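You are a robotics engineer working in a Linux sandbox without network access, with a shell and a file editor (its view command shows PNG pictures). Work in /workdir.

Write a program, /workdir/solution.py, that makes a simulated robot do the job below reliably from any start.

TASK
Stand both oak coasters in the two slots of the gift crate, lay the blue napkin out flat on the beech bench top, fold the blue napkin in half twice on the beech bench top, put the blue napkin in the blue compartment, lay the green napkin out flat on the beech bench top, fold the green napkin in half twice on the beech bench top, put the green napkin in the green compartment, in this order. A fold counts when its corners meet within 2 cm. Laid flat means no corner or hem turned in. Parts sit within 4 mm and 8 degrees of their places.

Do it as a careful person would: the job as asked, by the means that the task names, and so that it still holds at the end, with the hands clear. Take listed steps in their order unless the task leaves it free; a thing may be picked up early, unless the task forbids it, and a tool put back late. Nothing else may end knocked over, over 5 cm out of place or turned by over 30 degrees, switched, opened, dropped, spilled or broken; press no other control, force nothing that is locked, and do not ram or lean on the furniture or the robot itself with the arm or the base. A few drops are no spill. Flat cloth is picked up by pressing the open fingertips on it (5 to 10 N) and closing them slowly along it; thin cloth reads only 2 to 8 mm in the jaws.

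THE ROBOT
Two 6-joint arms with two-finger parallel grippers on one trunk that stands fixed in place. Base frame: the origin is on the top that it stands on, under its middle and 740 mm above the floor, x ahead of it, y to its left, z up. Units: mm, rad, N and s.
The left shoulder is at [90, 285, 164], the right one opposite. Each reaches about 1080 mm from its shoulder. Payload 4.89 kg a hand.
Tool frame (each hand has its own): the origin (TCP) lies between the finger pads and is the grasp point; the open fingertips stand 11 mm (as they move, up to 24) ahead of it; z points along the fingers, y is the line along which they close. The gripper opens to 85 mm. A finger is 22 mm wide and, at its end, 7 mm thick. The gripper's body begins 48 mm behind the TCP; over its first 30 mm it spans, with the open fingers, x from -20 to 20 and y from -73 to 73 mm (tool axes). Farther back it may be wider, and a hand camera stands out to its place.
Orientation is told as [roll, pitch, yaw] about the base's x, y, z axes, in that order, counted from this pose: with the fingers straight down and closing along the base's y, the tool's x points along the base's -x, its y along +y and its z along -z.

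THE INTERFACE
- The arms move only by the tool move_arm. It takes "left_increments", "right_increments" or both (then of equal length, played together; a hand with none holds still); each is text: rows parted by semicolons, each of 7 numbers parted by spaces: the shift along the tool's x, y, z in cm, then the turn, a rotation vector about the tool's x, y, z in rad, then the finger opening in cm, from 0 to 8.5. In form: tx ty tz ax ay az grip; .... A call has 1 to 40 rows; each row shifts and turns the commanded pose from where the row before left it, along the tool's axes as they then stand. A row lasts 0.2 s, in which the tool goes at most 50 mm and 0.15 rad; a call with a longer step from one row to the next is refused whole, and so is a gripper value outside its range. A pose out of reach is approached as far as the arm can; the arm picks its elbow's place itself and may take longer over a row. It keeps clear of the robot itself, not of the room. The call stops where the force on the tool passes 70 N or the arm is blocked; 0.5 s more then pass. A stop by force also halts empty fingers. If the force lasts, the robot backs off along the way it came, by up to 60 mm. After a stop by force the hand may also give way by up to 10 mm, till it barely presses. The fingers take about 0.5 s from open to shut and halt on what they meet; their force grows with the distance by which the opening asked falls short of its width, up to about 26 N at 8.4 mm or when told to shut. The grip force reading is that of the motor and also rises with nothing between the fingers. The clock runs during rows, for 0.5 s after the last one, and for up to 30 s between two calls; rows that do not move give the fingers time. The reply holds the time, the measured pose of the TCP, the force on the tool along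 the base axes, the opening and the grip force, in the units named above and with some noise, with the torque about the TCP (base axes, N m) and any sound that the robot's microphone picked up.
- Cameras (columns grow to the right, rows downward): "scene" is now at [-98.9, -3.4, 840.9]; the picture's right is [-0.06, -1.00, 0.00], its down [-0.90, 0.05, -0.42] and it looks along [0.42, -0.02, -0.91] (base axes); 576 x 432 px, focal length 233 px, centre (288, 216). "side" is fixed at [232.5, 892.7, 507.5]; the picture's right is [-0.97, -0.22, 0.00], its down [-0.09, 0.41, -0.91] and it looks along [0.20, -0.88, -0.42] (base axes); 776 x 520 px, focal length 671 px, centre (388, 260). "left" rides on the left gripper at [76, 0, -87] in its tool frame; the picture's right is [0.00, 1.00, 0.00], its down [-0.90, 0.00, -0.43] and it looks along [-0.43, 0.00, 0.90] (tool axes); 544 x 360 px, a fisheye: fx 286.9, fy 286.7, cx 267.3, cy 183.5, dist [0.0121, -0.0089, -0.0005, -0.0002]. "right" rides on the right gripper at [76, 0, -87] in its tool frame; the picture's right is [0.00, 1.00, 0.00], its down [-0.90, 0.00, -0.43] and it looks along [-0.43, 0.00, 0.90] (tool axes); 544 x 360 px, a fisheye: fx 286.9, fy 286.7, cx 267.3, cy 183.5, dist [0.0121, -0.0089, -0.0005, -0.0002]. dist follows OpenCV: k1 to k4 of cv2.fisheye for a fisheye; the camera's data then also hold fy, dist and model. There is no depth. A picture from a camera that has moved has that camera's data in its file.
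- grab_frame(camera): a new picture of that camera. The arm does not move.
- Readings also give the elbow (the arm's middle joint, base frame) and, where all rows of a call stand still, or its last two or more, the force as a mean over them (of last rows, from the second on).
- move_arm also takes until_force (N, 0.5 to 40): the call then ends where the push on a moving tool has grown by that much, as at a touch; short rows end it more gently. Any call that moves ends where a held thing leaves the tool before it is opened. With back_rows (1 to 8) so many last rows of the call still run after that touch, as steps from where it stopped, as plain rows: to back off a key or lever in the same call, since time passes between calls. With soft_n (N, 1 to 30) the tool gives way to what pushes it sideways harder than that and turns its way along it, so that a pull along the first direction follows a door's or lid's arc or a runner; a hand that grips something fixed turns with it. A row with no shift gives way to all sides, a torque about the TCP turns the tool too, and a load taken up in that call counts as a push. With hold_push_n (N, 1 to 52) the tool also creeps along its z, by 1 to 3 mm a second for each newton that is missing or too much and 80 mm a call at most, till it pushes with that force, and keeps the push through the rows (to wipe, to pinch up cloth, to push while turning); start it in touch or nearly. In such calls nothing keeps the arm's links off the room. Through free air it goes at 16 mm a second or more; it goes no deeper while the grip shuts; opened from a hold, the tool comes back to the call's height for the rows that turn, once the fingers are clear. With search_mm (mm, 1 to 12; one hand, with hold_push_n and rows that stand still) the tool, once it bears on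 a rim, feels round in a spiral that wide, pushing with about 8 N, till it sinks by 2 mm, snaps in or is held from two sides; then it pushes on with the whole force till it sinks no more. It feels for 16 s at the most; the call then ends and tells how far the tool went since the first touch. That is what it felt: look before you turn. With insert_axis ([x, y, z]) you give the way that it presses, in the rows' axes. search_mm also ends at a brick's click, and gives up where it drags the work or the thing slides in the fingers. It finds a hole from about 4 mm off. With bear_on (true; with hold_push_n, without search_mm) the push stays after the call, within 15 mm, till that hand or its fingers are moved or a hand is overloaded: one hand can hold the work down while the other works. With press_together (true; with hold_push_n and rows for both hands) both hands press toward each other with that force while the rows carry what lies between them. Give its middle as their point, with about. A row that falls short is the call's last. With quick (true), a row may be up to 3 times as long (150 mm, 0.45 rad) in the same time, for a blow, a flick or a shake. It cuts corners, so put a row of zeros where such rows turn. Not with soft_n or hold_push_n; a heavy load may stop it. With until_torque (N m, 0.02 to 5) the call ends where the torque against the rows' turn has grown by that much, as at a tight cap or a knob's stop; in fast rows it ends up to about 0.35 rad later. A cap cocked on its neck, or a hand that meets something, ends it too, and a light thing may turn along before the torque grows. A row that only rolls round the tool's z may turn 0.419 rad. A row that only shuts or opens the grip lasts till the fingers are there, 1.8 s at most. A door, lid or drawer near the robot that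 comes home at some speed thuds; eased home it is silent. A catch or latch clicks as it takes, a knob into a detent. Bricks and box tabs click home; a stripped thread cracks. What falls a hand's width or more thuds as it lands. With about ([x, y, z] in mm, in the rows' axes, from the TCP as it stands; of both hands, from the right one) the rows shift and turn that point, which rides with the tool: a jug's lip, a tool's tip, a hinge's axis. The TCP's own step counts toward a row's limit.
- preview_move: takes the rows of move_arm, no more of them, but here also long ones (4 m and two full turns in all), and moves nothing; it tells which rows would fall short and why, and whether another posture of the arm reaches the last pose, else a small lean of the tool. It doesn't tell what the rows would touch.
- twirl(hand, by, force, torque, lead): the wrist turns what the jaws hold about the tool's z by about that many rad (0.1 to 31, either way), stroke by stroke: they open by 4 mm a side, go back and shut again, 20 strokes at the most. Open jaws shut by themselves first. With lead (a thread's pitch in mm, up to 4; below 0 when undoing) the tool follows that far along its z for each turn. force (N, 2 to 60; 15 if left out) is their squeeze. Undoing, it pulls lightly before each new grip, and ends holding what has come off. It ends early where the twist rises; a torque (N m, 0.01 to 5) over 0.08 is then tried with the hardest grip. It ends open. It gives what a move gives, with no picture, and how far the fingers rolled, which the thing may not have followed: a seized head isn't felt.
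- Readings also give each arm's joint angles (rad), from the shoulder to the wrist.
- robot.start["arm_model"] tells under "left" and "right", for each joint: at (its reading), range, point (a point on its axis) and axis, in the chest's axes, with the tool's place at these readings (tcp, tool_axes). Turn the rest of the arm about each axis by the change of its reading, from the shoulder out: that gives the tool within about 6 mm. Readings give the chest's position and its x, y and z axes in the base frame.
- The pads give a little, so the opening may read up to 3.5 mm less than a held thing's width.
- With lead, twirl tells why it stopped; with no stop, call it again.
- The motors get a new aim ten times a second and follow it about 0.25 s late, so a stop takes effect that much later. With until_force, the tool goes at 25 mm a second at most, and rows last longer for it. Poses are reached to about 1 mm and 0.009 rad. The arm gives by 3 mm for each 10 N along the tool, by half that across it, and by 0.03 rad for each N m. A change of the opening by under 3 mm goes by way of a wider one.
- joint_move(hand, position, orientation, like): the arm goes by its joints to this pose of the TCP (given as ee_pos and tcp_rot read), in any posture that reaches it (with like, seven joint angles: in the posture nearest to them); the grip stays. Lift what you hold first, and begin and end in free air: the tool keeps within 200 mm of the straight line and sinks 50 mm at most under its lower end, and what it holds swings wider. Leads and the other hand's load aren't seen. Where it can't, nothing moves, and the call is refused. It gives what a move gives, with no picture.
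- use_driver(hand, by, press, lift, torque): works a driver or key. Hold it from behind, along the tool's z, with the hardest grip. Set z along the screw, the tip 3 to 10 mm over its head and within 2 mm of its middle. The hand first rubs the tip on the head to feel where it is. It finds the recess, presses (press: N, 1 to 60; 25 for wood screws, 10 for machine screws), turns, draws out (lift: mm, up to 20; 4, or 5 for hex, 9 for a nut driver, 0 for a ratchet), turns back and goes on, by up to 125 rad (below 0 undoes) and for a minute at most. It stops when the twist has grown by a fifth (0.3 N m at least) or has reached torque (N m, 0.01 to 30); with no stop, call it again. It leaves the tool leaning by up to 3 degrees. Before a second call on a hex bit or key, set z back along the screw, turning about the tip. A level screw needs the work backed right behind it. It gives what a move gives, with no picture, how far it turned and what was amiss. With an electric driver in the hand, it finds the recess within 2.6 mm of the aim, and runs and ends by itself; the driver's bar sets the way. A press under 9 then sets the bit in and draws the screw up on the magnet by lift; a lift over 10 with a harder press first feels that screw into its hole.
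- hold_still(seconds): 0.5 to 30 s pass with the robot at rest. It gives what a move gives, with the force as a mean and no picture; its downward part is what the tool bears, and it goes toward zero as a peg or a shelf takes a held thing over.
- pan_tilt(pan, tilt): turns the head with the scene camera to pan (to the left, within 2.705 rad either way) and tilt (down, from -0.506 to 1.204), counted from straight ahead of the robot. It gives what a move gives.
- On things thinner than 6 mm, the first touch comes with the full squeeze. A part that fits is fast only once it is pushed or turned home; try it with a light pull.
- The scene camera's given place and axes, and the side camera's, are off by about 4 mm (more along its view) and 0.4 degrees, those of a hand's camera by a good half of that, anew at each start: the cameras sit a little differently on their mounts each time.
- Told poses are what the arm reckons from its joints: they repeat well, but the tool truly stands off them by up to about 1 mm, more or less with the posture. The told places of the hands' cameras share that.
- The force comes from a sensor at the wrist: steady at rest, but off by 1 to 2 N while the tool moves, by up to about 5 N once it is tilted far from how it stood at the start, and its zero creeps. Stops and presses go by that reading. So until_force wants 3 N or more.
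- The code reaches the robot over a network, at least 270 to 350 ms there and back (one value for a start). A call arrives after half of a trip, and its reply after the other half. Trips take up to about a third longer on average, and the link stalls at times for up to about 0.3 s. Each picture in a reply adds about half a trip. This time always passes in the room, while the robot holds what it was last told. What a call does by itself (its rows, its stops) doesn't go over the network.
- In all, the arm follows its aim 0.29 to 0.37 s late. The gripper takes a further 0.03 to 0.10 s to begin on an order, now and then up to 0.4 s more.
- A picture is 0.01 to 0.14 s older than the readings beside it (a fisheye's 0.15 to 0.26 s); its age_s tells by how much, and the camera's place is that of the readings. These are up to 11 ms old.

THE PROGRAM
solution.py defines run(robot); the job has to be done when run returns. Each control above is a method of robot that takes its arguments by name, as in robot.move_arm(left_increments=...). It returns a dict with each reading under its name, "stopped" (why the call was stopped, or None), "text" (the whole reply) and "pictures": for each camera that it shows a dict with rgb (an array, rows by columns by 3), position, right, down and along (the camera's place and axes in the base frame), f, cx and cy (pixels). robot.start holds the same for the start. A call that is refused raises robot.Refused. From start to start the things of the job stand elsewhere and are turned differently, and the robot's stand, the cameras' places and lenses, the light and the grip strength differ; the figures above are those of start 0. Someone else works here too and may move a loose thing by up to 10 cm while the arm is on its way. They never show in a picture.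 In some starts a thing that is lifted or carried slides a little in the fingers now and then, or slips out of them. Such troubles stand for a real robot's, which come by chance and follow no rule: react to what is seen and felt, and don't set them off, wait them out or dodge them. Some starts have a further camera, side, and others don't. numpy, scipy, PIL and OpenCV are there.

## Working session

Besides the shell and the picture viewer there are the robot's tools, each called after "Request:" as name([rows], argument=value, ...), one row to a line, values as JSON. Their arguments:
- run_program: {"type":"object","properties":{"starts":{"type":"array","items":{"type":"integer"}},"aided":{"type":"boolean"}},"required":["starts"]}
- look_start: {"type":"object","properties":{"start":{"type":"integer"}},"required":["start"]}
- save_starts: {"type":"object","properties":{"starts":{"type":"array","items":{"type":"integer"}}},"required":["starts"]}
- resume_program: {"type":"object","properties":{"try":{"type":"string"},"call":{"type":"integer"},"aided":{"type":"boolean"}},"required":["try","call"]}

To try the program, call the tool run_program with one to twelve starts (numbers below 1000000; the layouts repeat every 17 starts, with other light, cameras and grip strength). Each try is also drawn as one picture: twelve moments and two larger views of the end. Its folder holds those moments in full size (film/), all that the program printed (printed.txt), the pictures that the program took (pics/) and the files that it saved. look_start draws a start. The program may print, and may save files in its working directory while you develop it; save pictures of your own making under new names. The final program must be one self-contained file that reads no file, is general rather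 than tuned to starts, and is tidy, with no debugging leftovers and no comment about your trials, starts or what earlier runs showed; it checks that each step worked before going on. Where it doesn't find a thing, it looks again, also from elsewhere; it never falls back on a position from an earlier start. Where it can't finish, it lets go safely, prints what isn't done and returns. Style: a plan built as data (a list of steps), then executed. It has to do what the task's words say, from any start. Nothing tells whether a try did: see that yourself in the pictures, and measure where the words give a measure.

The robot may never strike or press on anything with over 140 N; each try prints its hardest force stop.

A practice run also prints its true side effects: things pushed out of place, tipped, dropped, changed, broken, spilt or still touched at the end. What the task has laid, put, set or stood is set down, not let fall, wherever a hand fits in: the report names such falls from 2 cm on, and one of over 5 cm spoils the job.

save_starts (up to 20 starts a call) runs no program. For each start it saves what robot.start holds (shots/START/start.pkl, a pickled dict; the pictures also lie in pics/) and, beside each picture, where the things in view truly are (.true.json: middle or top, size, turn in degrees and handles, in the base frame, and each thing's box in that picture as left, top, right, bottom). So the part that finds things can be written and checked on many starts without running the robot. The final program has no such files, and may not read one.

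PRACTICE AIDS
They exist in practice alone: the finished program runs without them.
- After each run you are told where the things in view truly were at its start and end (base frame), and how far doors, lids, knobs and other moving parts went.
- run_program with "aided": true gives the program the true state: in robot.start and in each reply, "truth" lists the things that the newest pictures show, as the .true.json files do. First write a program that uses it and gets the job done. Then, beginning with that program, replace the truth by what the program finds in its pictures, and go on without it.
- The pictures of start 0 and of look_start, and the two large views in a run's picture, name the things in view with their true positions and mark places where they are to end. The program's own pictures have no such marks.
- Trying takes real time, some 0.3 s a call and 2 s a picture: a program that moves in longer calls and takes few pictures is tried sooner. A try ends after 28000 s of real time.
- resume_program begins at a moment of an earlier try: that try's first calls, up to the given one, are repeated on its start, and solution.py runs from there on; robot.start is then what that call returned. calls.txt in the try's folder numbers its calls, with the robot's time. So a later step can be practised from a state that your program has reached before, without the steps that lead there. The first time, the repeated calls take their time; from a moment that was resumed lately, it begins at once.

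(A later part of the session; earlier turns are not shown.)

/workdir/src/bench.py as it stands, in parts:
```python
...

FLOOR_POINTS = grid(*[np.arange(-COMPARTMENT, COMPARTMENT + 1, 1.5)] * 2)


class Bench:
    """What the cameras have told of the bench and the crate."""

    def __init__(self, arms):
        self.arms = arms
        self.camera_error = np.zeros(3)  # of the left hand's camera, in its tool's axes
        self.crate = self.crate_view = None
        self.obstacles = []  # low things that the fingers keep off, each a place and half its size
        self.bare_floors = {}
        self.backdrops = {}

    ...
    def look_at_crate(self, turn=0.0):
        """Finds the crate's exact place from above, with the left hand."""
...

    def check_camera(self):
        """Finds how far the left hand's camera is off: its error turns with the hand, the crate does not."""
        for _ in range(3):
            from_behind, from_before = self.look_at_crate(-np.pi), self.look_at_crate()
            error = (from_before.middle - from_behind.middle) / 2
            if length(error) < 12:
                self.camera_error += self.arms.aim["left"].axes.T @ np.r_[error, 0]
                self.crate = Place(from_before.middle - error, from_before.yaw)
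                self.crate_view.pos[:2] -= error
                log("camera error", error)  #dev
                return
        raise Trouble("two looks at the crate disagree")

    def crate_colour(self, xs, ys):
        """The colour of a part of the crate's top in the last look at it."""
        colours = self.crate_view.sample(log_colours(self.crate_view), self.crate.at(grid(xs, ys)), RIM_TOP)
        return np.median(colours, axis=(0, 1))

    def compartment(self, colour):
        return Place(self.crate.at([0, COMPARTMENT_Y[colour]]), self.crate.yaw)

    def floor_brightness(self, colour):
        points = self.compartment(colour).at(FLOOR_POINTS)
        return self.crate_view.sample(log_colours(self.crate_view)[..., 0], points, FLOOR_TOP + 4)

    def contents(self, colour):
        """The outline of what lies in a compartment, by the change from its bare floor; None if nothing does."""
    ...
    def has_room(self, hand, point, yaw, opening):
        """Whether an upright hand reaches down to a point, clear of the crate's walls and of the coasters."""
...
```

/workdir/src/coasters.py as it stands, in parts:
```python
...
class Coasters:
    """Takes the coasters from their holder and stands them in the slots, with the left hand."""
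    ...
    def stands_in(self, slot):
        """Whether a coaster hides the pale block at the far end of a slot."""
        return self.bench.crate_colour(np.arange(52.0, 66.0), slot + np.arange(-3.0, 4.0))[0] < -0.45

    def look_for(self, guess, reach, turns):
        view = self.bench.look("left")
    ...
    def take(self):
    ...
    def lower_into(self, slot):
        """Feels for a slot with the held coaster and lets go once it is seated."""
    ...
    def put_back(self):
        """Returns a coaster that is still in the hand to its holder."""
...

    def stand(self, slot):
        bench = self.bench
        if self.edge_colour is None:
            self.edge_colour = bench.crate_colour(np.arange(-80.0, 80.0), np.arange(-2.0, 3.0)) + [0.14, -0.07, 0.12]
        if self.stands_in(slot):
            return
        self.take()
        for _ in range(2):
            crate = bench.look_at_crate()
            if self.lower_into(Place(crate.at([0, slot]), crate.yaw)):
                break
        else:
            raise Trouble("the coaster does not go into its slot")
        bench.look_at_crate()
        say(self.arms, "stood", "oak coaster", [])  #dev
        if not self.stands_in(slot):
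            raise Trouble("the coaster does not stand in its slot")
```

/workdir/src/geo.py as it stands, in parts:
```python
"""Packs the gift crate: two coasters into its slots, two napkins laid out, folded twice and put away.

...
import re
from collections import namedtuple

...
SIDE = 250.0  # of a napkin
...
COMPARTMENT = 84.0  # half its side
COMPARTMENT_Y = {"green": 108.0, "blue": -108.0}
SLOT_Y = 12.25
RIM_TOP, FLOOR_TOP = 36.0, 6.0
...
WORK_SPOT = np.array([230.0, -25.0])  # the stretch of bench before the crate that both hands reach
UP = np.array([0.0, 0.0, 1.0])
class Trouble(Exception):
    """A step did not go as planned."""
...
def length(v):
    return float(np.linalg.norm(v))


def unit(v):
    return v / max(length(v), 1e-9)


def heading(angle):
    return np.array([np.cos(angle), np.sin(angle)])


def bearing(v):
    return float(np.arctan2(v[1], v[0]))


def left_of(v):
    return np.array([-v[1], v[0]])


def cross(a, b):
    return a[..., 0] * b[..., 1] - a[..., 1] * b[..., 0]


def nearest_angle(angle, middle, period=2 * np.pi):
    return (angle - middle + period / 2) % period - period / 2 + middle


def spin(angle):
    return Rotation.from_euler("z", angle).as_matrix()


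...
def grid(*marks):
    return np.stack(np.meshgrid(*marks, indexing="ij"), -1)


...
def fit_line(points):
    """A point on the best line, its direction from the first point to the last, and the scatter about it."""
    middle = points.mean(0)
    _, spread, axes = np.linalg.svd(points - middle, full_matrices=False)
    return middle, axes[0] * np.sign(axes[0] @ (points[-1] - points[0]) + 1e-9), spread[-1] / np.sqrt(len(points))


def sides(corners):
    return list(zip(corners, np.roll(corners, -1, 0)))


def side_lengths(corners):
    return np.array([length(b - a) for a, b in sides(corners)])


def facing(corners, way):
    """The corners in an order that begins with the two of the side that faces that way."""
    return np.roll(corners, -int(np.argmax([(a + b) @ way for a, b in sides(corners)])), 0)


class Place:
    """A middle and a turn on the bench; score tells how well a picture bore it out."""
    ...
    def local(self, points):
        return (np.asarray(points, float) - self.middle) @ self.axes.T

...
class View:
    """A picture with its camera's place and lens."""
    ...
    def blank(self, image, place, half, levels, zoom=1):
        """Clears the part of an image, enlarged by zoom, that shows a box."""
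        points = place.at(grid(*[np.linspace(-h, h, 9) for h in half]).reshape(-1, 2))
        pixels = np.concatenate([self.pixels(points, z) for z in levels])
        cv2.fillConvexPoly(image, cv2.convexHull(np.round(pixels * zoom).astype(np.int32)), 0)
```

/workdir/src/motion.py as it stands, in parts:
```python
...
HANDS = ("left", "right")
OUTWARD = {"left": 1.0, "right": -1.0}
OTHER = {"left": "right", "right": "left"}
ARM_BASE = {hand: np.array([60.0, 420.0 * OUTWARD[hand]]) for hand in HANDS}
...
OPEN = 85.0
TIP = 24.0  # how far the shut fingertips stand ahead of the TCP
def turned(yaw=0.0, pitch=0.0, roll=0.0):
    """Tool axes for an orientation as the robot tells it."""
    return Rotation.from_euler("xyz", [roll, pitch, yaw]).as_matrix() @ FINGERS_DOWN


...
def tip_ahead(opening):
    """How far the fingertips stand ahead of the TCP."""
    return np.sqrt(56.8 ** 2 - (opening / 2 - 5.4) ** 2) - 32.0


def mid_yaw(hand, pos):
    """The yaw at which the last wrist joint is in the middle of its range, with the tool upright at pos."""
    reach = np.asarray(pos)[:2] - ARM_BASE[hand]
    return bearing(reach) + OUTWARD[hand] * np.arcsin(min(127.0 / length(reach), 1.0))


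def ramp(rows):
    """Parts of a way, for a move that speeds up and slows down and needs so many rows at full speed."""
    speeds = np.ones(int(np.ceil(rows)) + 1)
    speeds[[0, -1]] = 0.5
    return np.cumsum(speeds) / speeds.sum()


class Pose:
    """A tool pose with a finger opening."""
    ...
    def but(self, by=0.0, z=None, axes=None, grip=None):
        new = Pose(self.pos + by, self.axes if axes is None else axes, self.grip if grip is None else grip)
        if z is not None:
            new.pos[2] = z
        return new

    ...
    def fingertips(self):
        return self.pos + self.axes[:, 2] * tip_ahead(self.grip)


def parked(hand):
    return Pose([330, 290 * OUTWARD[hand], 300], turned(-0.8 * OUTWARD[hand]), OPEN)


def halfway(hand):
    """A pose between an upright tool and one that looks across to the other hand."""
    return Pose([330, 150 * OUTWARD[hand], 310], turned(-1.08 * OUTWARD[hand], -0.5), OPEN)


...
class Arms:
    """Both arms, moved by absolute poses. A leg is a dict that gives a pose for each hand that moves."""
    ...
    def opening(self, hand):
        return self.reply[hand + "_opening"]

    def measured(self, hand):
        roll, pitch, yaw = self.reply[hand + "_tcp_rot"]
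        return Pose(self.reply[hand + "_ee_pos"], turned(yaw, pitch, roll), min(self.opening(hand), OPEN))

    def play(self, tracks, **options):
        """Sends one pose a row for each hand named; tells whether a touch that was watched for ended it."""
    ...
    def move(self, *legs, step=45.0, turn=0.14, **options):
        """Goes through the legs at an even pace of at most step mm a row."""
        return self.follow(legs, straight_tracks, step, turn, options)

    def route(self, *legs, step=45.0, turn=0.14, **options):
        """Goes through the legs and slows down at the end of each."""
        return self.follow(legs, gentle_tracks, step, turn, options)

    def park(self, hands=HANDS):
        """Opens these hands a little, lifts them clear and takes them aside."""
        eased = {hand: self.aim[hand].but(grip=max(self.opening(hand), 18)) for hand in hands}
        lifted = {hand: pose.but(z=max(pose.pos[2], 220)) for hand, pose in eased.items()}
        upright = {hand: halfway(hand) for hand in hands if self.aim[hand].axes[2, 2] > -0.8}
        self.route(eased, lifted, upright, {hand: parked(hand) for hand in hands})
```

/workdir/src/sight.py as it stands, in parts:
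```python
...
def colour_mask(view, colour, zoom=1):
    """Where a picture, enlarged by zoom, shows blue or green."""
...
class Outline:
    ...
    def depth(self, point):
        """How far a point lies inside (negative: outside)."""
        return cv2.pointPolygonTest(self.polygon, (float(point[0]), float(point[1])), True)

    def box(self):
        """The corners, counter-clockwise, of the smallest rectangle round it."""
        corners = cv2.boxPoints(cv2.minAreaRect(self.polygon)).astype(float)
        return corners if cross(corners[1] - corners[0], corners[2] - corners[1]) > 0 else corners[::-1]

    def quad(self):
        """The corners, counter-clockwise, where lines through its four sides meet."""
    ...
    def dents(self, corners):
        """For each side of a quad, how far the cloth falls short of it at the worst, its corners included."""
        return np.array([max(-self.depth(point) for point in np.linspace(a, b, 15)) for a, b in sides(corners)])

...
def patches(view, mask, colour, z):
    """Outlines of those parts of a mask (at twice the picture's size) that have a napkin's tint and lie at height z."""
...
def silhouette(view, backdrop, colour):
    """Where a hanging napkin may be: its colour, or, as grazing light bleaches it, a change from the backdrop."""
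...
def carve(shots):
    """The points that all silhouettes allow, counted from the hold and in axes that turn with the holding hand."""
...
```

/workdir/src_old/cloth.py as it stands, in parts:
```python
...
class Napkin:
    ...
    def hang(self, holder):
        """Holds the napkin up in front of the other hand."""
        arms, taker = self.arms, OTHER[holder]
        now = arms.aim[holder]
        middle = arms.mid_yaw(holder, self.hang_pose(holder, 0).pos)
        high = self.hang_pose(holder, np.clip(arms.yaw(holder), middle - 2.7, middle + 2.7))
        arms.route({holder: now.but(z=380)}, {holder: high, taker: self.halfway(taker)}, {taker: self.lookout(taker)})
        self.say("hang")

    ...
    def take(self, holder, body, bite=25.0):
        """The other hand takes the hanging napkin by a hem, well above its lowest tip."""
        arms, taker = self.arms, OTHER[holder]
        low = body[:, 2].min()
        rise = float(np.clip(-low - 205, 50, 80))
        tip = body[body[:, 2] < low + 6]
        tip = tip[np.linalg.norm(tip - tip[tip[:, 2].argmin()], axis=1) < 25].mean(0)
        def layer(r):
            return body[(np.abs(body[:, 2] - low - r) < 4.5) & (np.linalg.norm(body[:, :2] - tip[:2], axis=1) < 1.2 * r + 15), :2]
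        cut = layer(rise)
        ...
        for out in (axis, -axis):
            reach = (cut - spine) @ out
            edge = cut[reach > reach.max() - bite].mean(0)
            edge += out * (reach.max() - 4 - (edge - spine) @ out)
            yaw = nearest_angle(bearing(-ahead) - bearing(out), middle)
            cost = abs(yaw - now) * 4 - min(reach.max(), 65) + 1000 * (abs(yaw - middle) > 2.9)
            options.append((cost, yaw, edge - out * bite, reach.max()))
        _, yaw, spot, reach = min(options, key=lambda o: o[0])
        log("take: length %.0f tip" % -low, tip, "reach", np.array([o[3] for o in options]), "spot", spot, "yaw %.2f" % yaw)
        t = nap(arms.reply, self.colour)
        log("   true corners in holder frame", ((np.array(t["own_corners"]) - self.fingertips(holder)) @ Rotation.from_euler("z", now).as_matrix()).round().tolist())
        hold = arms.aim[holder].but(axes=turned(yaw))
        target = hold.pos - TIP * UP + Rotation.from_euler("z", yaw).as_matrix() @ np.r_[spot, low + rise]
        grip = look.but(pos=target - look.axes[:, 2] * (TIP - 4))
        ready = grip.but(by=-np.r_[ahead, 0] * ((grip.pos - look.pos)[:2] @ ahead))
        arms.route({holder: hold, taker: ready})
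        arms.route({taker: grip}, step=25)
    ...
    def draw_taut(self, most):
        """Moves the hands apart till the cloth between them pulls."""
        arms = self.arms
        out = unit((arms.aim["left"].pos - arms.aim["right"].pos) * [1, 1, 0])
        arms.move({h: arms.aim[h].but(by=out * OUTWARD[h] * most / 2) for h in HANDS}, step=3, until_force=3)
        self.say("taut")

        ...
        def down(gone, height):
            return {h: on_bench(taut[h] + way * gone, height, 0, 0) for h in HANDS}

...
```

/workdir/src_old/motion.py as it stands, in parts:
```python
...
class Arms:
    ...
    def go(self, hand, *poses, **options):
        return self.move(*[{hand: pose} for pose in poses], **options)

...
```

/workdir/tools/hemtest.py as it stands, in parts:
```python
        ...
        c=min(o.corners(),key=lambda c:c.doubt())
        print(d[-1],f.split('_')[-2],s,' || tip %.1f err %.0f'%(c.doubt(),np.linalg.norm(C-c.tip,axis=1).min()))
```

```bash
cd /workdir; python3 - <<'E'
import re
s=open('src/coasters.py').read()
s=s.replace('''        """Whether a coaster hides the pale block at the far end of a slot."""
''','''        """Whether a coaster hides the pale block at the far end of a slot."""
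        self.bench.look_at_crate()
        say(self.arms, "slots", "oak coaster", [])  #dev
''')
i=s.index("    def stand(self, slot):")
s=s[:i]+'''    def stand(self, slot):
        middle_wall = self.bench.crate_colour(np.arange(-80.0, 80.0), np.arange(-2.0, 3.0))
        if self.edge_colour is None:
            self.edge_colour = middle_wall + [0.14, -0.07, 0.12]
        self.take()
        for _ in range(2):
            crate = self.bench.look_at_crate()
            if self.lower_into(Place(crate.at([0, slot]), crate.yaw)):
                return
        raise Trouble("the coaster does not go into its slot")
'''
open('src/coasters.py','w').write(s)
s=open('src/bench.py').read()
s=s.replace('''FLOOR_POINTS = grid(*[np.arange(-COMPARTMENT, COMPARTMENT + 1, 1.5)] * 2)
''','''FLOOR_POINTS = grid(*[np.arange(-COMPARTMENT, COMPARTMENT + 1, 1.5)] * 2)


def hang_pose(holder, yaw=0.0):
    """Where a hand holds a napkin up for the other one."""
    return Pose([345.0, 160.0 * OUTWARD[holder], 540.0], turned(yaw), 0)


def lookout(taker):
    """From where a hand looks at the napkin that the other one holds up."""
    yaw = halfway(taker).yaw(taker)
    return Pose([*(hang_pose(OTHER[taker]).pos[:2] - 175 * heading(yaw)), 315], turned(yaw, -1.15), OPEN)
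''')
s=s.replace('''        self.camera_error = np.zeros(3)  # of the left hand's camera, in its tool's axes
''','''        self.camera_error = np.zeros(3)  # of the left hand's camera, in its tool's axes
        self.camera_checked = False
''')
i=s.index("    def check_camera"); j=s.index("    def crate_colour")
s=s[:i]+'''    def check_camera(self):
        """Finds how far the left hand's camera is off: its error turns with the hand, the crate does not."""
        from_behind, from_before = self.look_at_crate(-np.pi), self.look_at_crate()
        error = (from_before.middle - from_behind.middle) / 2
        log("camera error", error)  #dev
        if length(error) < 12:
            self.camera_error = self.arms.aim["left"].axes.T @ np.r_[error, 0]
            self.camera_checked = True

    def note_backgrounds(self):
        """Takes the pictures against which a napkin shows up later: in its compartment and hanging in the air."""
        self.look_at_crate()
        self.bare_floors = {colour: self.floor_brightness(colour) for colour in COMPARTMENT_Y}
        for taker in HANDS:
            self.arms.route({OTHER[taker]: hang_pose(OTHER[taker]).but(grip=OPEN), taker: halfway(taker)},
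                            {taker: lookout(taker)})
            self.backdrops[taker] = self.look(taker)
            self.arms.route({taker: halfway(taker)})
        self.arms.route({hand: parked(hand) for hand in HANDS})

'''+s[j:]
open('src/bench.py','w').write(s)
E
cat > src/napkin.py <<'E'
from bench import *  #src
# ---------------------------------------------------------------- handling cloth

CLOTH_HOLD = 0.3  # the least opening that tells of cloth in the jaws
TWO_LAYERS = 4.5  # the least opening that tells of a pleat of two layers

# A place to pinch: the point between the fingertips, the way into the cloth, the tool's yaw and how it leans aside.
Grip = namedtuple("Grip", "point inward yaw splay", defaults=[np.zeros(2)])


def fingers_at(grip, shift, height, opening, lean=np.zeros(2)):
    """The pose with the fingertips' middle over a grip's point plus a shift; the hand leans the way of lean."""
    axes = turned(grip.yaw)
    for way in (grip.splay, lean):
        axes = Rotation.from_rotvec(np.cross(UP, np.r_[way, 0])).as_matrix() @ axes
    return Pose(np.r_[grip.point + shift, height] - axes[:, 2] * tip_ahead(opening), axes, opening)


def pressing_rows(poses):
    """Rows that change only the opening take seconds each; a slight shift along the fingers' edge keeps them short."""
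    return [pose.but(by=pose.axes[:, 0] * 0.6 * (i % 2)) for i, pose in enumerate(poses)]


def hem_grips(a, b):
    """Grips for both hands near the ends of the hem from a to b, which has the cloth on its left; the nearer first."""
    along = unit(b - a)
    inward, yaw = left_of(along), nearest_angle(bearing(along), 0, np.pi)
    ends = sorted([a + 20 * along + 32 * inward, b - 20 * along + 32 * inward], key=lambda end: end @ heading(yaw))
    return {hand: Grip(end, inward, yaw) for hand, end in zip(HANDS if yaw < 0 else HANDS[::-1], ends)}


class ClothMoves:
    """The ways in which the hands pick cloth up, carry it and lay it down."""

    def __init__(self, bench):
        self.bench, self.arms = bench, bench.arms

    def grips_now(self, hands, inward):
        aim = self.arms.aim
        return {hand: Grip(aim[hand].fingertips()[:2], inward, aim[hand].yaw(hand)) for hand in hands}

    def pinch(self, grips, opening=40.0, press=7.0, level=0.0, clear=14.0, slide=0.0, lean=0.0):
        """Presses the open fingertips on the cloth and shuts them; with slide 1, the inner one keeps its place."""
        arms = self.arms

        def at(hand, height, gap=opening):
            grip = grips[hand]
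            return fingers_at(grip, grip.inward * slide * (opening - gap) / 2, height, gap, -grip.inward * lean)

        arms.route(*[{hand: at(hand, height) for hand in grips} for height in (125, level + 4 + clear)])
        arms.move({hand: at(hand, level + 4) for hand in grips}, step=5, until_force=8)
        gaps = [opening] * 6 + list(np.linspace(opening, 0, 8)) + [0, 0]
        arms.play({hand: pressing_rows([at(hand, arms.aim[hand].fingertips()[2], gap) for gap in gaps])
                   for hand in grips}, hold_push_n=press)
        say(arms, "pinched", COLOUR[0], grips)  #dev
        arms.holding = {hand: CLOTH_HOLD for hand in grips if arms.opening(hand) > CLOTH_HOLD}
        return min(arms.opening(hand) for hand in grips)

    def unpinch(self, grips, opening=44.0, level=0.0, slide=0.0, drag=0.0):
        """Presses the fingertips on the bench and opens them, which draws the pleat flat; drag pulls the cloth on."""
        arms = self.arms
        arms.holding.clear()
        steps = [(0, 0)] * 4 + [(gap, 0) for gap in np.linspace(0, opening, 9)]
        steps += [(opening, gone) for gone in np.linspace(0, drag, 4)]
        arms.play({hand: pressing_rows([fingers_at(grip, -grip.inward * (slide * gap / 2 + gone), level + 4, gap)
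                                        for gap, gone in steps]) for hand, grip in grips.items()}, hold_push_n=4)
        arms.route(*[{hand: arms.aim[hand].but(z=z) for hand in grips} for z in (50, 130)], step=30)
        say(arms, "unpinched", COLOUR[0], [])  #dev

    def release(self, hands, way):
        """Lets go, and strokes the cloth that stood in the jaws down along way with the trailing finger."""
        grips = self.grips_now(hands, -way)

        def at(gone, height, gap):
            return {hand: fingers_at(grip, way * gone, height, gap) for hand, grip in grips.items()}

        self.arms.holding.clear()
        self.arms.move(at(1, 8, 12), at(2, 8, 24), at(4, 7, 32), at(14, 5, 32), at(35, 4, 32), at(33, 30, 32), step=9)
        self.arms.route(at(10, 110, 50))

    def draw_taut(self, most):
        """Moves the hands apart till the cloth between them pulls."""
        aim = self.arms.aim
        out = unit((aim["left"].pos - aim["right"].pos) * [1, 1, 0])
        self.arms.move({hand: aim[hand].but(by=out * OUTWARD[hand] * most / 2) for hand in HANDS}, step=3, until_force=3)
        say(self.arms, "taut", COLOUR[0])  #dev

    def hang(self, holder):
        """Holds the napkin up in front of the other hand."""
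        arms, taker = self.arms, OTHER[holder]
        middle = mid_yaw(holder, hang_pose(holder).pos)
        high = hang_pose(holder, np.clip(arms.aim[holder].yaw(holder), middle - 2.7, middle + 2.7))
        arms.route({holder: arms.aim[holder].but(z=380)}, {holder: high, taker: halfway(taker)}, {taker: lookout(taker)})

    def scan(self, holder, colour):
        """Turns the hanging napkin before the other hand's camera; gives the points of its body."""
        arms, taker = self.arms, OTHER[holder]
        first = arms.aim[holder].yaw(holder)
        way = 1.0 if first < mid_yaw(holder, arms.aim[holder].pos) else -1.0
        shots = []
        for k in range(6):
            arms.route({holder: hang_pose(holder, first + way * k * np.pi / 6)})
            view, hold = self.bench.look(taker), arms.measured(holder)
            shots.append((view, silhouette(view, self.bench.backdrops[taker], colour),
                          hold.pos - TIP * UP, hold.yaw(holder)))
        return carve(shots)

    def take_hem(self, holder, body):
        """The other hand takes the hanging napkin by a hem, well above its lowest tip."""
        arms, taker, bite = self.arms, OTHER[holder], 25.0
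        low = body[:, 2].min()
        tip = body[body[:, 2] < low + 6]
        tip = tip[np.linalg.norm(tip - tip[tip[:, 2].argmin()], axis=1) < 25].mean(0)[:2]

        def layer(rise):
            flat = body[np.abs(body[:, 2] - low - rise) < 4.5, :2]
            return flat[np.linalg.norm(flat - tip, axis=1) < 1.2 * rise + 15]

        rise = float(np.clip(-low - 205, 50, 80))
        cut, spine = layer(rise), tip * (1 + rise / low)
        if not len(cut) or not len(layer(40)):
            return False
        look = lookout(taker)
        ahead, axis = heading(look.yaw(taker)), fit_line(layer(40))[1]
        middle, now = mid_yaw(holder, arms.aim[holder].pos), arms.aim[holder].yaw(holder)
        options = []
        for out in (axis, -axis):
            reach = (cut - spine) @ out
            edge = cut[reach > reach.max() - bite].mean(0)
            edge += out * (reach.max() - 4 - (edge - spine) @ out)
            yaw = nearest_angle(bearing(-ahead) - bearing(out), middle)
            cost = abs(yaw - now) * 4 - min(reach.max(), 65) + 1000 * (abs(yaw - middle) > 2.9)
            options.append((cost, yaw, edge - out * bite))
        _, yaw, spot = min(options, key=lambda option: option[0])
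        log("take: length %.0f" % -low, "tip", tip, "spot", spot)  #dev
        hold = hang_pose(holder, yaw)
        target = hold.fingertips() + spin(yaw) @ np.r_[spot, low + rise]
        grip = Pose(target - look.axes[:, 2] * (TIP - 4), look.axes, OPEN)
        ready = grip.but(by=-np.r_[ahead, 0] * ((grip.pos - look.pos)[:2] @ ahead))
        arms.route({holder: hold, taker: ready})
        arms.route({taker: grip}, step=25)
        arms.move({taker: grip.but(grip=0)})
        say(arms, "taken", COLOUR[0])  #dev
        if arms.opening(taker) > CLOTH_HOLD:
            arms.holding[taker] = CLOTH_HOLD
        else:
            arms.route({taker: look})
        return taker in arms.holding

    def spread_and_lay(self, holder):
        """Brings both hands level, draws the napkin taut and drags it on to the bench, toward the robot."""
        arms, taker, way = self.arms, OTHER[holder], heading(np.pi)
        span = length(arms.aim[holder].fingertips() - arms.aim[taker].fingertips()) - 30
        places = {hand: [372, 20 * OUTWARD[holder] + span / 2 * OUTWARD[hand], 320] for hand in HANDS}
        yaws = {taker: -np.pi / 2 * OUTWARD[taker]}
        swung = arms.aim[holder].yaw(holder) + yaws[taker] - lookout(taker).yaw(taker)
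        middle = mid_yaw(holder, places[holder])
        yaws[holder] = np.clip(swung, middle - 2.5, middle + 2.5)
        arms.route({hand: Pose(places[hand], turned(yaws[hand]), 0) for hand in HANDS}, step=35, turn=0.12)
        self.draw_taut(90)
        grips = self.grips_now(HANDS, -way)

        def at(gone, height):
            return {hand: fingers_at(grip, way * gone, height, 0) for hand, grip in grips.items()}

        arms.route(at(0, 225), step=35)
        arms.move(at(12, 200), at(65, 180), at(210, 35), at(235, 8), step=18)
        self.release(HANDS, way)
        return way

    def lay_by_hem(self, grips, turn_over):
        """Lifts the napkin by the hem that is pinched and drags it on to the bench, along the crate."""
        arms = self.arms
        near, far = grips.values()
        middle, half = (near.point + far.point) / 2, length(far.point - near.point) / 2 - 4
        way = np.array([0.0, np.sign(cross(near.inward, heading(near.yaw))) * (-1 if turn_over else 1)])
        goal = np.array([WORK_SPOT[0] - 5, -160 * way[1]])

        def swung(part, z):
            frame = Place(middle + (goal - middle) * part ** np.array([0.6, 2.0]), near.yaw * (1 - part))
            return {hand: Pose([*frame.at([x, 0]), z], turned(frame.yaw), 0) for hand, x in zip(grips, (-half, half))}

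        arms.route(swung(0, 250), step=35)
        arms.move(*[swung(part, 265) for part in ramp(max(abs(near.yaw) / 0.13, length(goal - middle) / 25, 7))])
        self.draw_taut(30)
        taut = self.grips_now(HANDS, -way)

        def at(gone, height):
            return {hand: fingers_at(grip, way * gone, height, 0) for hand, grip in taut.items()}

        arms.move(at(0, 220), at(12, 200), at(65, 180), at(250, 40), at(268, 30), at(258, 4), step=16)
        say(arms, "down", COLOUR[0])  #dev
        self.unpinch(self.grips_now(HANDS, -way), slide=1.0, drag=14.0)
        return way

    def drape(self, grips, way, path, level, lean):
        """Lays what hangs from the grips down along a path of (way gone, height, share of the lean); lets go."""
        def at(gone, height, share=1.0, gap=0.0):
            return {hand: fingers_at(grip, way * gone, height, gap, way * lean * share) for hand, grip in grips.items()}

        self.arms.move(*[at(*point) for point in path], at(0, level + 8), step=12)
        say(self.arms, "down", COLOUR[0], grips)  #dev
        self.arms.holding.clear()
        self.arms.move(at(1, level + 10, gap=12), at(3, level + 12, gap=24), at(3 + 40 * lean, level + 40, gap=28), step=8)
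        self.arms.route(at(3 + 55 * lean, level + 125, 0, 40))

    def halve(self, grips, end, level, lean):
        """Lifts the line that halves the napkin and lays both halves down together, with that line at end."""
        way = next(iter(grips.values())).inward
        start = (sum(grip.point for grip in grips.values()) / len(grips) - end) @ way
        ends = {hand: grip._replace(point=grip.point - way * start) for hand, grip in grips.items()}
        self.arms.route(*[{hand: fingers_at(grip, way * gone, height, 0) for hand, grip in ends.items()}
                          for gone, height in ((start, 135), (-150, 140))], step=20)
        say(self.arms, "lifted", COLOUR[0], grips)  #dev
        self.drape(ends, way, [(-140, 118, 0), (-100, 98, 0.33), (-30, 30, 1)], level, lean)

    def set_down(self):
        """Lays whatever cloth is still held on the bench, with one hand."""
        arms = self.arms
        aloft = [hand for hand in arms.holding if arms.aim[hand].pos[2] > 70]
        holder = max(aloft, key=lambda hand: arms.aim[hand].pos[2], default=None)
        arms.holding = {holder: CLOTH_HOLD} if holder else {}
        if holder:
            arms.park([OTHER[holder]])
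            way = np.array([0.0, OUTWARD[holder]])
            grip = Grip(np.array([WORK_SPOT[0], 0.0]), -way, 0.0)
            arms.route({holder: arms.aim[holder].but(z=max(arms.aim[holder].pos[2], 380))},
                       {holder: fingers_at(grip, -140 * way, 355, 0)})
            arms.move(*[{holder: fingers_at(grip, way * y, z, 0)} for y, z in ((-120, 270), (120, 8))], step=20)
            self.release([holder], way)


# ---------------------------------------------------------------- the napkins

class Napkin:
    """One napkin on its way from a heap to its compartment."""

    def __init__(self, moves, colour):
        self.moves, self.bench, self.arms, self.colour = moves, moves.bench, moves.arms, colour
        self.side = "left" if COMPARTMENT_Y[colour] > 0 else "right"
        self.outline = None  # as last seen; None once it may have moved
        self.handled = False
        self.held_side = np.zeros(2)  # the side by which it was last laid down is a fold more often than a hem
        self.hem_lays = 0  # since it was last shaken out
        self.misses = []  # places where a pinch caught nothing

    def look_at(self, spot):
        """The patch of its colour that is nearest to a spot, seen from above that spot."""
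        hand = "left" if spot[1] > -130 else "right"
        place = np.minimum(spot + [60, 0], [560, np.inf])
        place = ARM_BASE[hand] + unit(place - ARM_BASE[hand]) * max(length(place - ARM_BASE[hand]), 300)
        self.arms.route({hand: Pose([*place, 275], turned(0, 0.3), OPEN), OTHER[hand]: parked(OTHER[hand])})
        view = self.bench.look(hand)
        mask = colour_mask(view, self.colour, zoom=2)
        view.blank(mask, self.bench.compartment(self.colour), (COMPARTMENT + 4,) * 2, [RIM_TOP], zoom=2)
        found = [outline for outline in patches(view, mask, self.colour, 3.0)
                 if 60 < outline.middle[0] < 720 and abs(outline.middle[1] - self.bench.crate.middle[1]) < 600
                 and min(length(outline.middle - base) for base in ARM_BASE.values()) > 170]
        return max(found, key=lambda outline: outline.depth(spot), default=None)

    def look_round(self, spot):
        for _ in range(3):
            outline = self.look_at(spot)
            if outline is None or length(outline.middle - spot) < 115:
                break
            spot = outline.middle
        return outline

    def find(self):
        beside = np.array([0, 280 * OUTWARD[self.side]])
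        outline = self.look_round(WORK_SPOT if self.handled else self.bench.crate.at(beside))
        if outline is None:
            crate = self.bench.look_at_crate()
            outline = self.bench.contents(self.colour)
            for spot in (crate.at(beside), WORK_SPOT, crate.middle, crate.at(-beside)):
                outline = outline or self.look_round(spot)
        if outline is None:
            raise Trouble(f"the {self.colour} napkin is not to be seen")
        return outline

    def seen(self):
        if self.outline is None:
            COLOUR[0] = self.colour + " napkin"  #dev
            self.outline = self.find()
            q = self.outline.quad()  #dev
            say(self.arms, "seen area %.2f quad %s sides %s dents %s" % (self.outline.area / SIDE ** 2, q.round().astype(int).tolist(), side_lengths(q).round(), self.outline.dents(q).round()), COLOUR[0], [])  #dev
        return self.outline

    def take_in_hand(self):
        """The outline to work by, which is out of date from then on."""
        outline, self.outline = self.seen(), None
        return outline

    def have_room(self, grips, opening=40.0):
        return all(self.bench.has_room(hand, grip.point, grip.yaw, opening) for hand, grip in grips.items())

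    def pinch(self, grips, least=CLOTH_HOLD, **options):
        """Pinches with each hand, or else smooths the pleats out again."""
        if self.moves.pinch(grips, **options) <= least:
            self.misses += [grip.point for grip in grips.values()]
            self.moves.unpinch(grips, options.get("opening", 40.0), self.arms.aim[next(iter(grips))].fingertips()[2])
            raise Trouble("the pinch did not catch the cloth")
        self.handled, self.misses = True, []

    def missed_near(self, point):
        return sum(length(point - miss) < 20 for miss in self.misses)

    # laying it out

    def best_tip(self, outline):
        """The hand and the grip for the most corner-like tip of the outline, or else for any part of the cloth."""
        places = [(corner.doubt + rank, corner.tip + corner.inward * inset, bearing(corner.inward) + turn)
                  for corner in outline.corners() for rank, inset, turn in VAR["tips"]]
        inside = grid(*[np.arange(low, high, 15.0) for low, high in zip(outline.points.min(0), outline.points.max(0))])
        places += [(30 - outline.depth(point) / 5, point, self.bench.crate.yaw + turn)
                   for point in inside.reshape(-1, 2) if outline.depth(point) > 6 for turn in (0, np.pi / 2)]
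        options = []
        for cost, point, across in places:
            for hand in HANDS:
                middle = mid_yaw(hand, point)
                for yaw in nearest_angle(across + np.array([0, np.pi]), middle):
                    worry = 10 * self.missed_near(point) + abs(yaw - middle) / 20 - OUTWARD[hand] * point[1] / 1000
                    options.append((cost + worry, hand, Grip(point, heading(yaw), yaw)))
        for _, hand, grip in sorted(options, key=lambda option: option[0]):
            if OUTWARD[hand] * grip.point[1] > -160 and self.have_room({hand: grip}):
                log("tip %.1f" % _, hand, grip.point, "yaw %.2f" % grip.yaw)  #dev
                return hand, grip
        raise Trouble(f"there is no room to pinch the {self.colour} napkin")

    def best_hem(self, outline, square):
        """Grips for the stretch of the outline that is most surely a free hem; None if none is sure enough."""
        if square:
            corners = outline.quad()
            hems = [((dent + abs(SIDE - length(b - a)) / 2) / 5, a, b)
                    for dent, (a, b) in zip(outline.dents(corners), sides(corners))]
        else:
            hems = outline.hems()
        options = []
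        for doubt, a, b in hems:
            grips = hem_grips(a, b)
            doubt += (3 if square else 12) * max(cross(self.held_side, unit(b - a)) - 0.5, 0)
            doubt += 4 * sum(self.missed_near(grip.point) for grip in grips.values())
            if doubt < 7.5 and self.have_room(grips):
                options.append((doubt, grips))
        log("hems", [(round(float(d), 1), [g.point.round().tolist() for g in gs.values()]) for d, gs in sorted(options, key=lambda o: o[0])[:2]], "square" * int(square), "lays", self.hem_lays)  #dev
        return min(options, key=lambda option: option[0])[1] if options else None

    def shake_out(self, outline):
        """Hangs the napkin up by a tip, takes a hem with the other hand and lays it down spread between the two."""
        holder, grip = self.best_tip(outline)
        self.arms.route({OTHER[holder]: parked(OTHER[holder])})
        self.pinch({holder: grip}, level=2.0, clear=60.0)
        self.hem_lays = 0
        self.moves.hang(holder)
        for _ in range(3):
            body = self.moves.scan(holder, self.colour)
            if len(body) and self.moves.take_hem(holder, body):
                self.held_side = self.moves.spread_and_lay(holder)
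                return
        raise Trouble("the second hand did not catch the hanging napkin")

    def open_up(self):
        """One round of laying out: by a hem if one lies free, else by shaking it out."""
        outline = self.take_in_hand()
        spans = side_lengths(outline.quad())
        square = outline.area > 0.76 * SIDE ** 2 and spans.min() > SIDE - 65 and spans.max() < SIDE + 20
        grips = self.best_hem(outline, square) if self.hem_lays < (8 if square else 3) else None
        if grips is None:
            return self.shake_out(outline)
        self.pinch(grips)
        self.hem_lays += 1
        self.held_side = self.moves.lay_by_hem(grips, turn_over=square and self.hem_lays % 4 == 0)

    def is_flat(self):
        outline = self.seen()
        corners = outline.quad()
        spans = side_lengths(corners)
        return (spans.min() > SIDE - 9 and spans.max() < SIDE + 12 and outline.dents(corners).max() < 8
                and abs(self.first_fold(corners)["left"].yaw) < 0.3 and self.have_room(self.first_fold(corners)))

    # folding it

    @staticmethod
    def first_fold(corners):
        """Grips on the line that halves the flat napkin from near to far."""
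        a, b, c, d = facing(corners, heading(np.pi / 2))
        near, far = (b + c) / 2, (a + d) / 2
        along = unit(far - near)
        way, yaw = -left_of(along), bearing(along)
        return {"left": Grip(near + 22 * along, way, yaw), "right": Grip(far - 22 * along, way, yaw)}

    @staticmethod
    def second_fold(corners):
        """Grips on the line that halves the halved napkin; the hands lean apart to make room for each other."""
        a, b, c, d = facing(corners, heading(0))
        left, right = (b + c) / 2, (a + d) / 2
        along = unit(left - right)
        way = -left_of(along)
        return {"left": Grip(left - 24 * along, way, bearing(-along), 0.15 * along),
                "right": Grip(right + 22 * along, way, bearing(along), -0.15 * along)}

    def fold_once(self):
        grips = self.first_fold(self.take_in_hand().quad())
        self.pinch(grips)
        self.moves.halve(grips, np.array([WORK_SPOT[0], -55.0]), level=0.0, lean=0.5)

    def fold_again(self):
        grips = self.second_fold(self.take_in_hand().quad())
        self.pinch(grips, TWO_LAYERS, opening=45.0, press=VAR["press2"] + 2 * len(self.misses), level=4.0)
        self.moves.halve(grips, np.array([300.0, 0.0]), level=4.0, lean=0.4)

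    def is_folded_to(self, size):
        """Whether the outline is a rectangle of this size along x and y; a layer that is off sticks out of it."""
        outline = self.seen()
        corners = facing(outline.quad(), heading(-np.pi / 2))
        excess = side_lengths(corners) - np.tile(size, 2)
        return excess.min() > -16 and excess.max() < 10 and outline.dents(corners).max() < 16

    def is_halved(self):
        return self.is_folded_to([SIDE, SIDE / 2 - 2])

    def is_quartered(self):
        return self.is_folded_to([SIDE / 2 - 2, SIDE / 2 - 2])

    # putting it away

    def stow(self):
        """Picks the packet up by its last fold and lays it into its compartment."""
        arms, hand, home = self.arms, self.side, self.bench.compartment(self.colour)
        a, b, c, d = facing(self.take_in_hand().quad(), heading(0))
        inward, way = unit(c + d - a - b), heading(home.yaw)
        end = Grip(home.at([VAR["end"], 0]), -way, home.yaw - OUTWARD[hand] * np.pi / 2)
        grip = Grip((a + b) / 2 + VAR["pin"] * inward, inward, nearest_angle(bearing(left_of(inward)), end.yaw, np.pi))
        arms.route({OTHER[hand]: parked(OTHER[hand])})
        self.pinch({hand: grip}, opening=2 * VAR["pin"] + 34, press=9.0, level=5.0, clear=20.0, slide=1.0, lean=0.08)
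        held = arms.aim[hand]
        arms.route(*[{hand: held.but(by=np.r_[inward * back, up])} for back, up in ((25, 70), (80, 165))], step=20)
        arms.route({hand: fingers_at(end, -80 * way, 175, 0)}, step=30)
        say(arms, "carried", COLOUR[0], [hand])  #dev
        self.moves.drape({hand: end}, way, [(-80, 128, 0), (-92, 112, 0), (-72, 92, 0.3), (-18, 40, 1)], 12.0, 0.2)

    def is_stowed(self):
        """Whether it lies in its compartment, still as small as a napkin that is folded twice."""
        self.bench.look_at_crate()
        self.outline, contents = None, self.bench.contents(self.colour)
        if contents: say(self.arms, "contents area %.0f box %s at %s" % (contents.area, side_lengths(contents.box()).round(), self.bench.compartment(self.colour).local(contents.middle).round()), COLOUR[0], [])  #dev
        return contents is not None and contents.area > 6000 and side_lengths(contents.box()).max() < 175
E
cat > src/plan.py <<'E'
from coasters import *  #src
from napkin import *  #src
# ---------------------------------------------------------------- the plan

# act is repeated until done tells so, at most tries times. Should ready no longer hold, the plan goes back by so many steps.
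Step = namedtuple("Step", "text act done tries ready back", defaults=[lambda: True, 0])


def make_plan(bench, coasters, moves):
    plan = [Step("find the crate", bench.check_camera, lambda: bench.camera_checked, 3)]
    for name, slot in (("right", -SLOT_Y), ("left", SLOT_Y)):
        plan.append(Step(f"stand a coaster in the {name} slot",
                         partial(coasters.stand, slot), partial(coasters.stands_in, slot), 5))
    plan.append(Step("look the bench over", bench.note_backgrounds, lambda: len(bench.backdrops) == len(HANDS), 3))
    for colour in ("blue", "green"):
        napkin, name = Napkin(moves, colour), f"the {colour} napkin"
        plan += [Step(f"lay {name} out flat", napkin.open_up, napkin.is_flat, 30),
                 Step(f"fold {name} in half", napkin.fold_once, napkin.is_halved, 8, napkin.is_flat, 1),
                 Step(f"fold {name} in half again", napkin.fold_again, napkin.is_quartered, 10, napkin.is_halved, 2),
                 Step(f"put {name} in its compartment", napkin.stow, napkin.is_stowed, 6, napkin.is_quartered, 3)]
    return plan


def let_go(arms, coasters, moves):
    """Sets down whatever is still held and takes both hands aside."""
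    for _ in range(3):
        try:
            coasters.put_back()
            moves.set_down()
            return arms.park()
        except (Trouble, arms.robot.Refused) as trouble:
            print("While letting go:", trouble)
            log("LETGO", trouble)  #dev


def run(robot):
    arms = Arms(robot)
    bench = Bench(arms)
    coasters, moves = Coasters(bench), ClothMoves(bench)
    plan = make_plan(bench, coasters, moves)
    index, tries_left = 0, [step.tries for step in plan]
    index = dev_start(arms, bench, plan)  #dev
    while index < len(plan):
        step = plan[index]
        if arms.reply["t"] > VAR["limit"]: break  #dev
        try:
            if step.done():
                log("DONE", step.text, "t", arms.reply["t"], "call", CALLS[0])  #dev
                index += 1
            elif tries_left[index] <= 0:
                break
            elif not step.ready():
                log("BACK from", step.text, "call", CALLS[0])  #dev
                index -= step.back
            else:
                log("ACT", step.text, "t", arms.reply["t"], "call", CALLS[0])  #dev
                step.act()
                tries_left[index] -= 1
        except (Trouble, robot.Refused) as trouble:
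            print(f"Trouble at '{step.text}': {trouble}")  #final
            log("TROUBLE", step.text, trouble)  #dev
            let_go(arms, coasters, moves)
            tries_left[index] -= 1
            if tries_left[index] < 0:
                break
    let_go(arms, coasters, moves)
    print("Not done: " + "; ".join(step.text for step in plan[index:]) if index < len(plan) else "All done.")
    log("END", index, "t", arms.reply["t"])  #dev
E
sed -i 's/^from collections import namedtuple$/from collections import namedtuple\nfrom functools import partial/' src/geo.py
cat > src/dev.py <<'E'
# ---- development helpers (not part of the final program)
import os, time, json, inspect, traceback
from PIL import Image
np.set_printoptions(precision=1, suppress=True, linewidth=250)
NS, CALLS, COLOUR, VAR = [0], [0], ["blue napkin"], {}
def log(*a):
    with open("log.txt", "a") as f: print(*a, file=f)
def things(reply, name): return [t for t in reply.get("truth") or [] if t["name"] == name]
def truth(arms, name):
    return [(np.array(t["own_corners"]).astype(int).tolist(), t["lies_open"], t["top_z"]) if "own_corners" in t else (t["centre"], t.get("yaw"), t.get("tilt")) for t in things(LAST[0] or arms.reply, name)]
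LAST = [None]
def say(arms, tag, name, hands=("left", "right")):
    r = arms.reply
    s = " ".join("%s %s o%.1f f%s" % (h[0].upper(), np.round(r[h + "_ee_pos"]).astype(int).tolist(), r[h + "_opening"], np.round(r[h + "_wrist_force"]).astype(int).tolist()) for h in hands)
    log(tag, "t", r["t"], s, "TRUE", str(truth(arms, name)).replace(" ", ""))
def snap(arms, cam):
    q = arms.robot.grab_frame(camera=cam)
    NS[0] += 1
    os.makedirs("snaps", exist_ok=True)
    base = "snaps/%03d_%s_%s" % (NS[0], inspect.stack()[2].function.replace("_", ""), cam)
    p = q["pictures"][cam]
    Image.fromarray(p["rgb"]).save(base + ".png")
    d = {k: (v.tolist() if hasattr(v, "tolist") else v) for k, v in p.items() if k != "rgb"}
    d["truth"] = q.get("truth"); d["t"] = arms.reply["t"]; d["call"] = CALLS[0]; d["colour"] = COLOUR[0]
    json.dump(d, open(base + ".json", "w"))
    return View(p)
def start_no(): return int(os.getcwd().split("start")[-1].split("_")[0])
class Counting:
    def __init__(self, robot): self._r = robot
    def __getattr__(self, k):
        f = getattr(self._r, k)
        if k not in ("move_arm", "grab_frame", "pan_tilt", "hold_still"): return f
        def g(**kw):
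            CALLS[0] += 1
            LAST[0] = f(**kw)
            return LAST[0]
        return g
E
cat > src/devrun.py <<'E'
def dev_start(arms, bench, plan): return 0
plain_run = run
def run(robot):
    st = start_no()
    VAR.update(limit=1100, press2=9.0, end=35.0, pin=[8.0, 14.0][st % 2],
               tips=[[(0, 30, 0.0), (0.7, 40, np.pi / 2)], [(0, 40, np.pi / 2), (0.7, 30, 0.0)], [(0, 16, np.pi / 2), (0.7, 22, 0.0)]][st % 3])
    log(VAR)
    try: plain_run(Counting(robot))
    except Exception: log("CRASH", traceback.format_exc()[-900:]); print("crash")
E
cat > tools/build.py <<'E'
import sys,re
# build.py [final] [devrun file]: concatenates src into solution.py
final='final' in sys.argv
extra=[a for a in sys.argv[1:] if a.endswith('.py')]
parts=['geo']+([] if final else ['dev'])+['motion','sight','bench','coasters','napkin','plan']
out=[]
for p in parts+([] if final else ['devrun']):
    lines=[]
    for l in open(extra[0] if p=='devrun' and extra else '/workdir/src/%s.py'%p).read().rstrip('\n').split('\n'):
        if l.endswith('#src') or l.endswith('#dev' if final else '#final'): continue
        lines.append(re.sub(r'\s+#final$','',l))
    out.append('\n'.join(lines))
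open('/workdir/solution.py','w').write('\n\n\n'.join(out)+'\n')
compile(open('/workdir/solution.py').read(),'solution.py','exec')
print('built',sum(o.count('\n')+3 for o in out),'lines')
E
python3 tools/build.py; python3 -m pyflakes solution.py 2>&1 | head
```

```text
built 1369 lines
python3.13: No module named pyflakes
```

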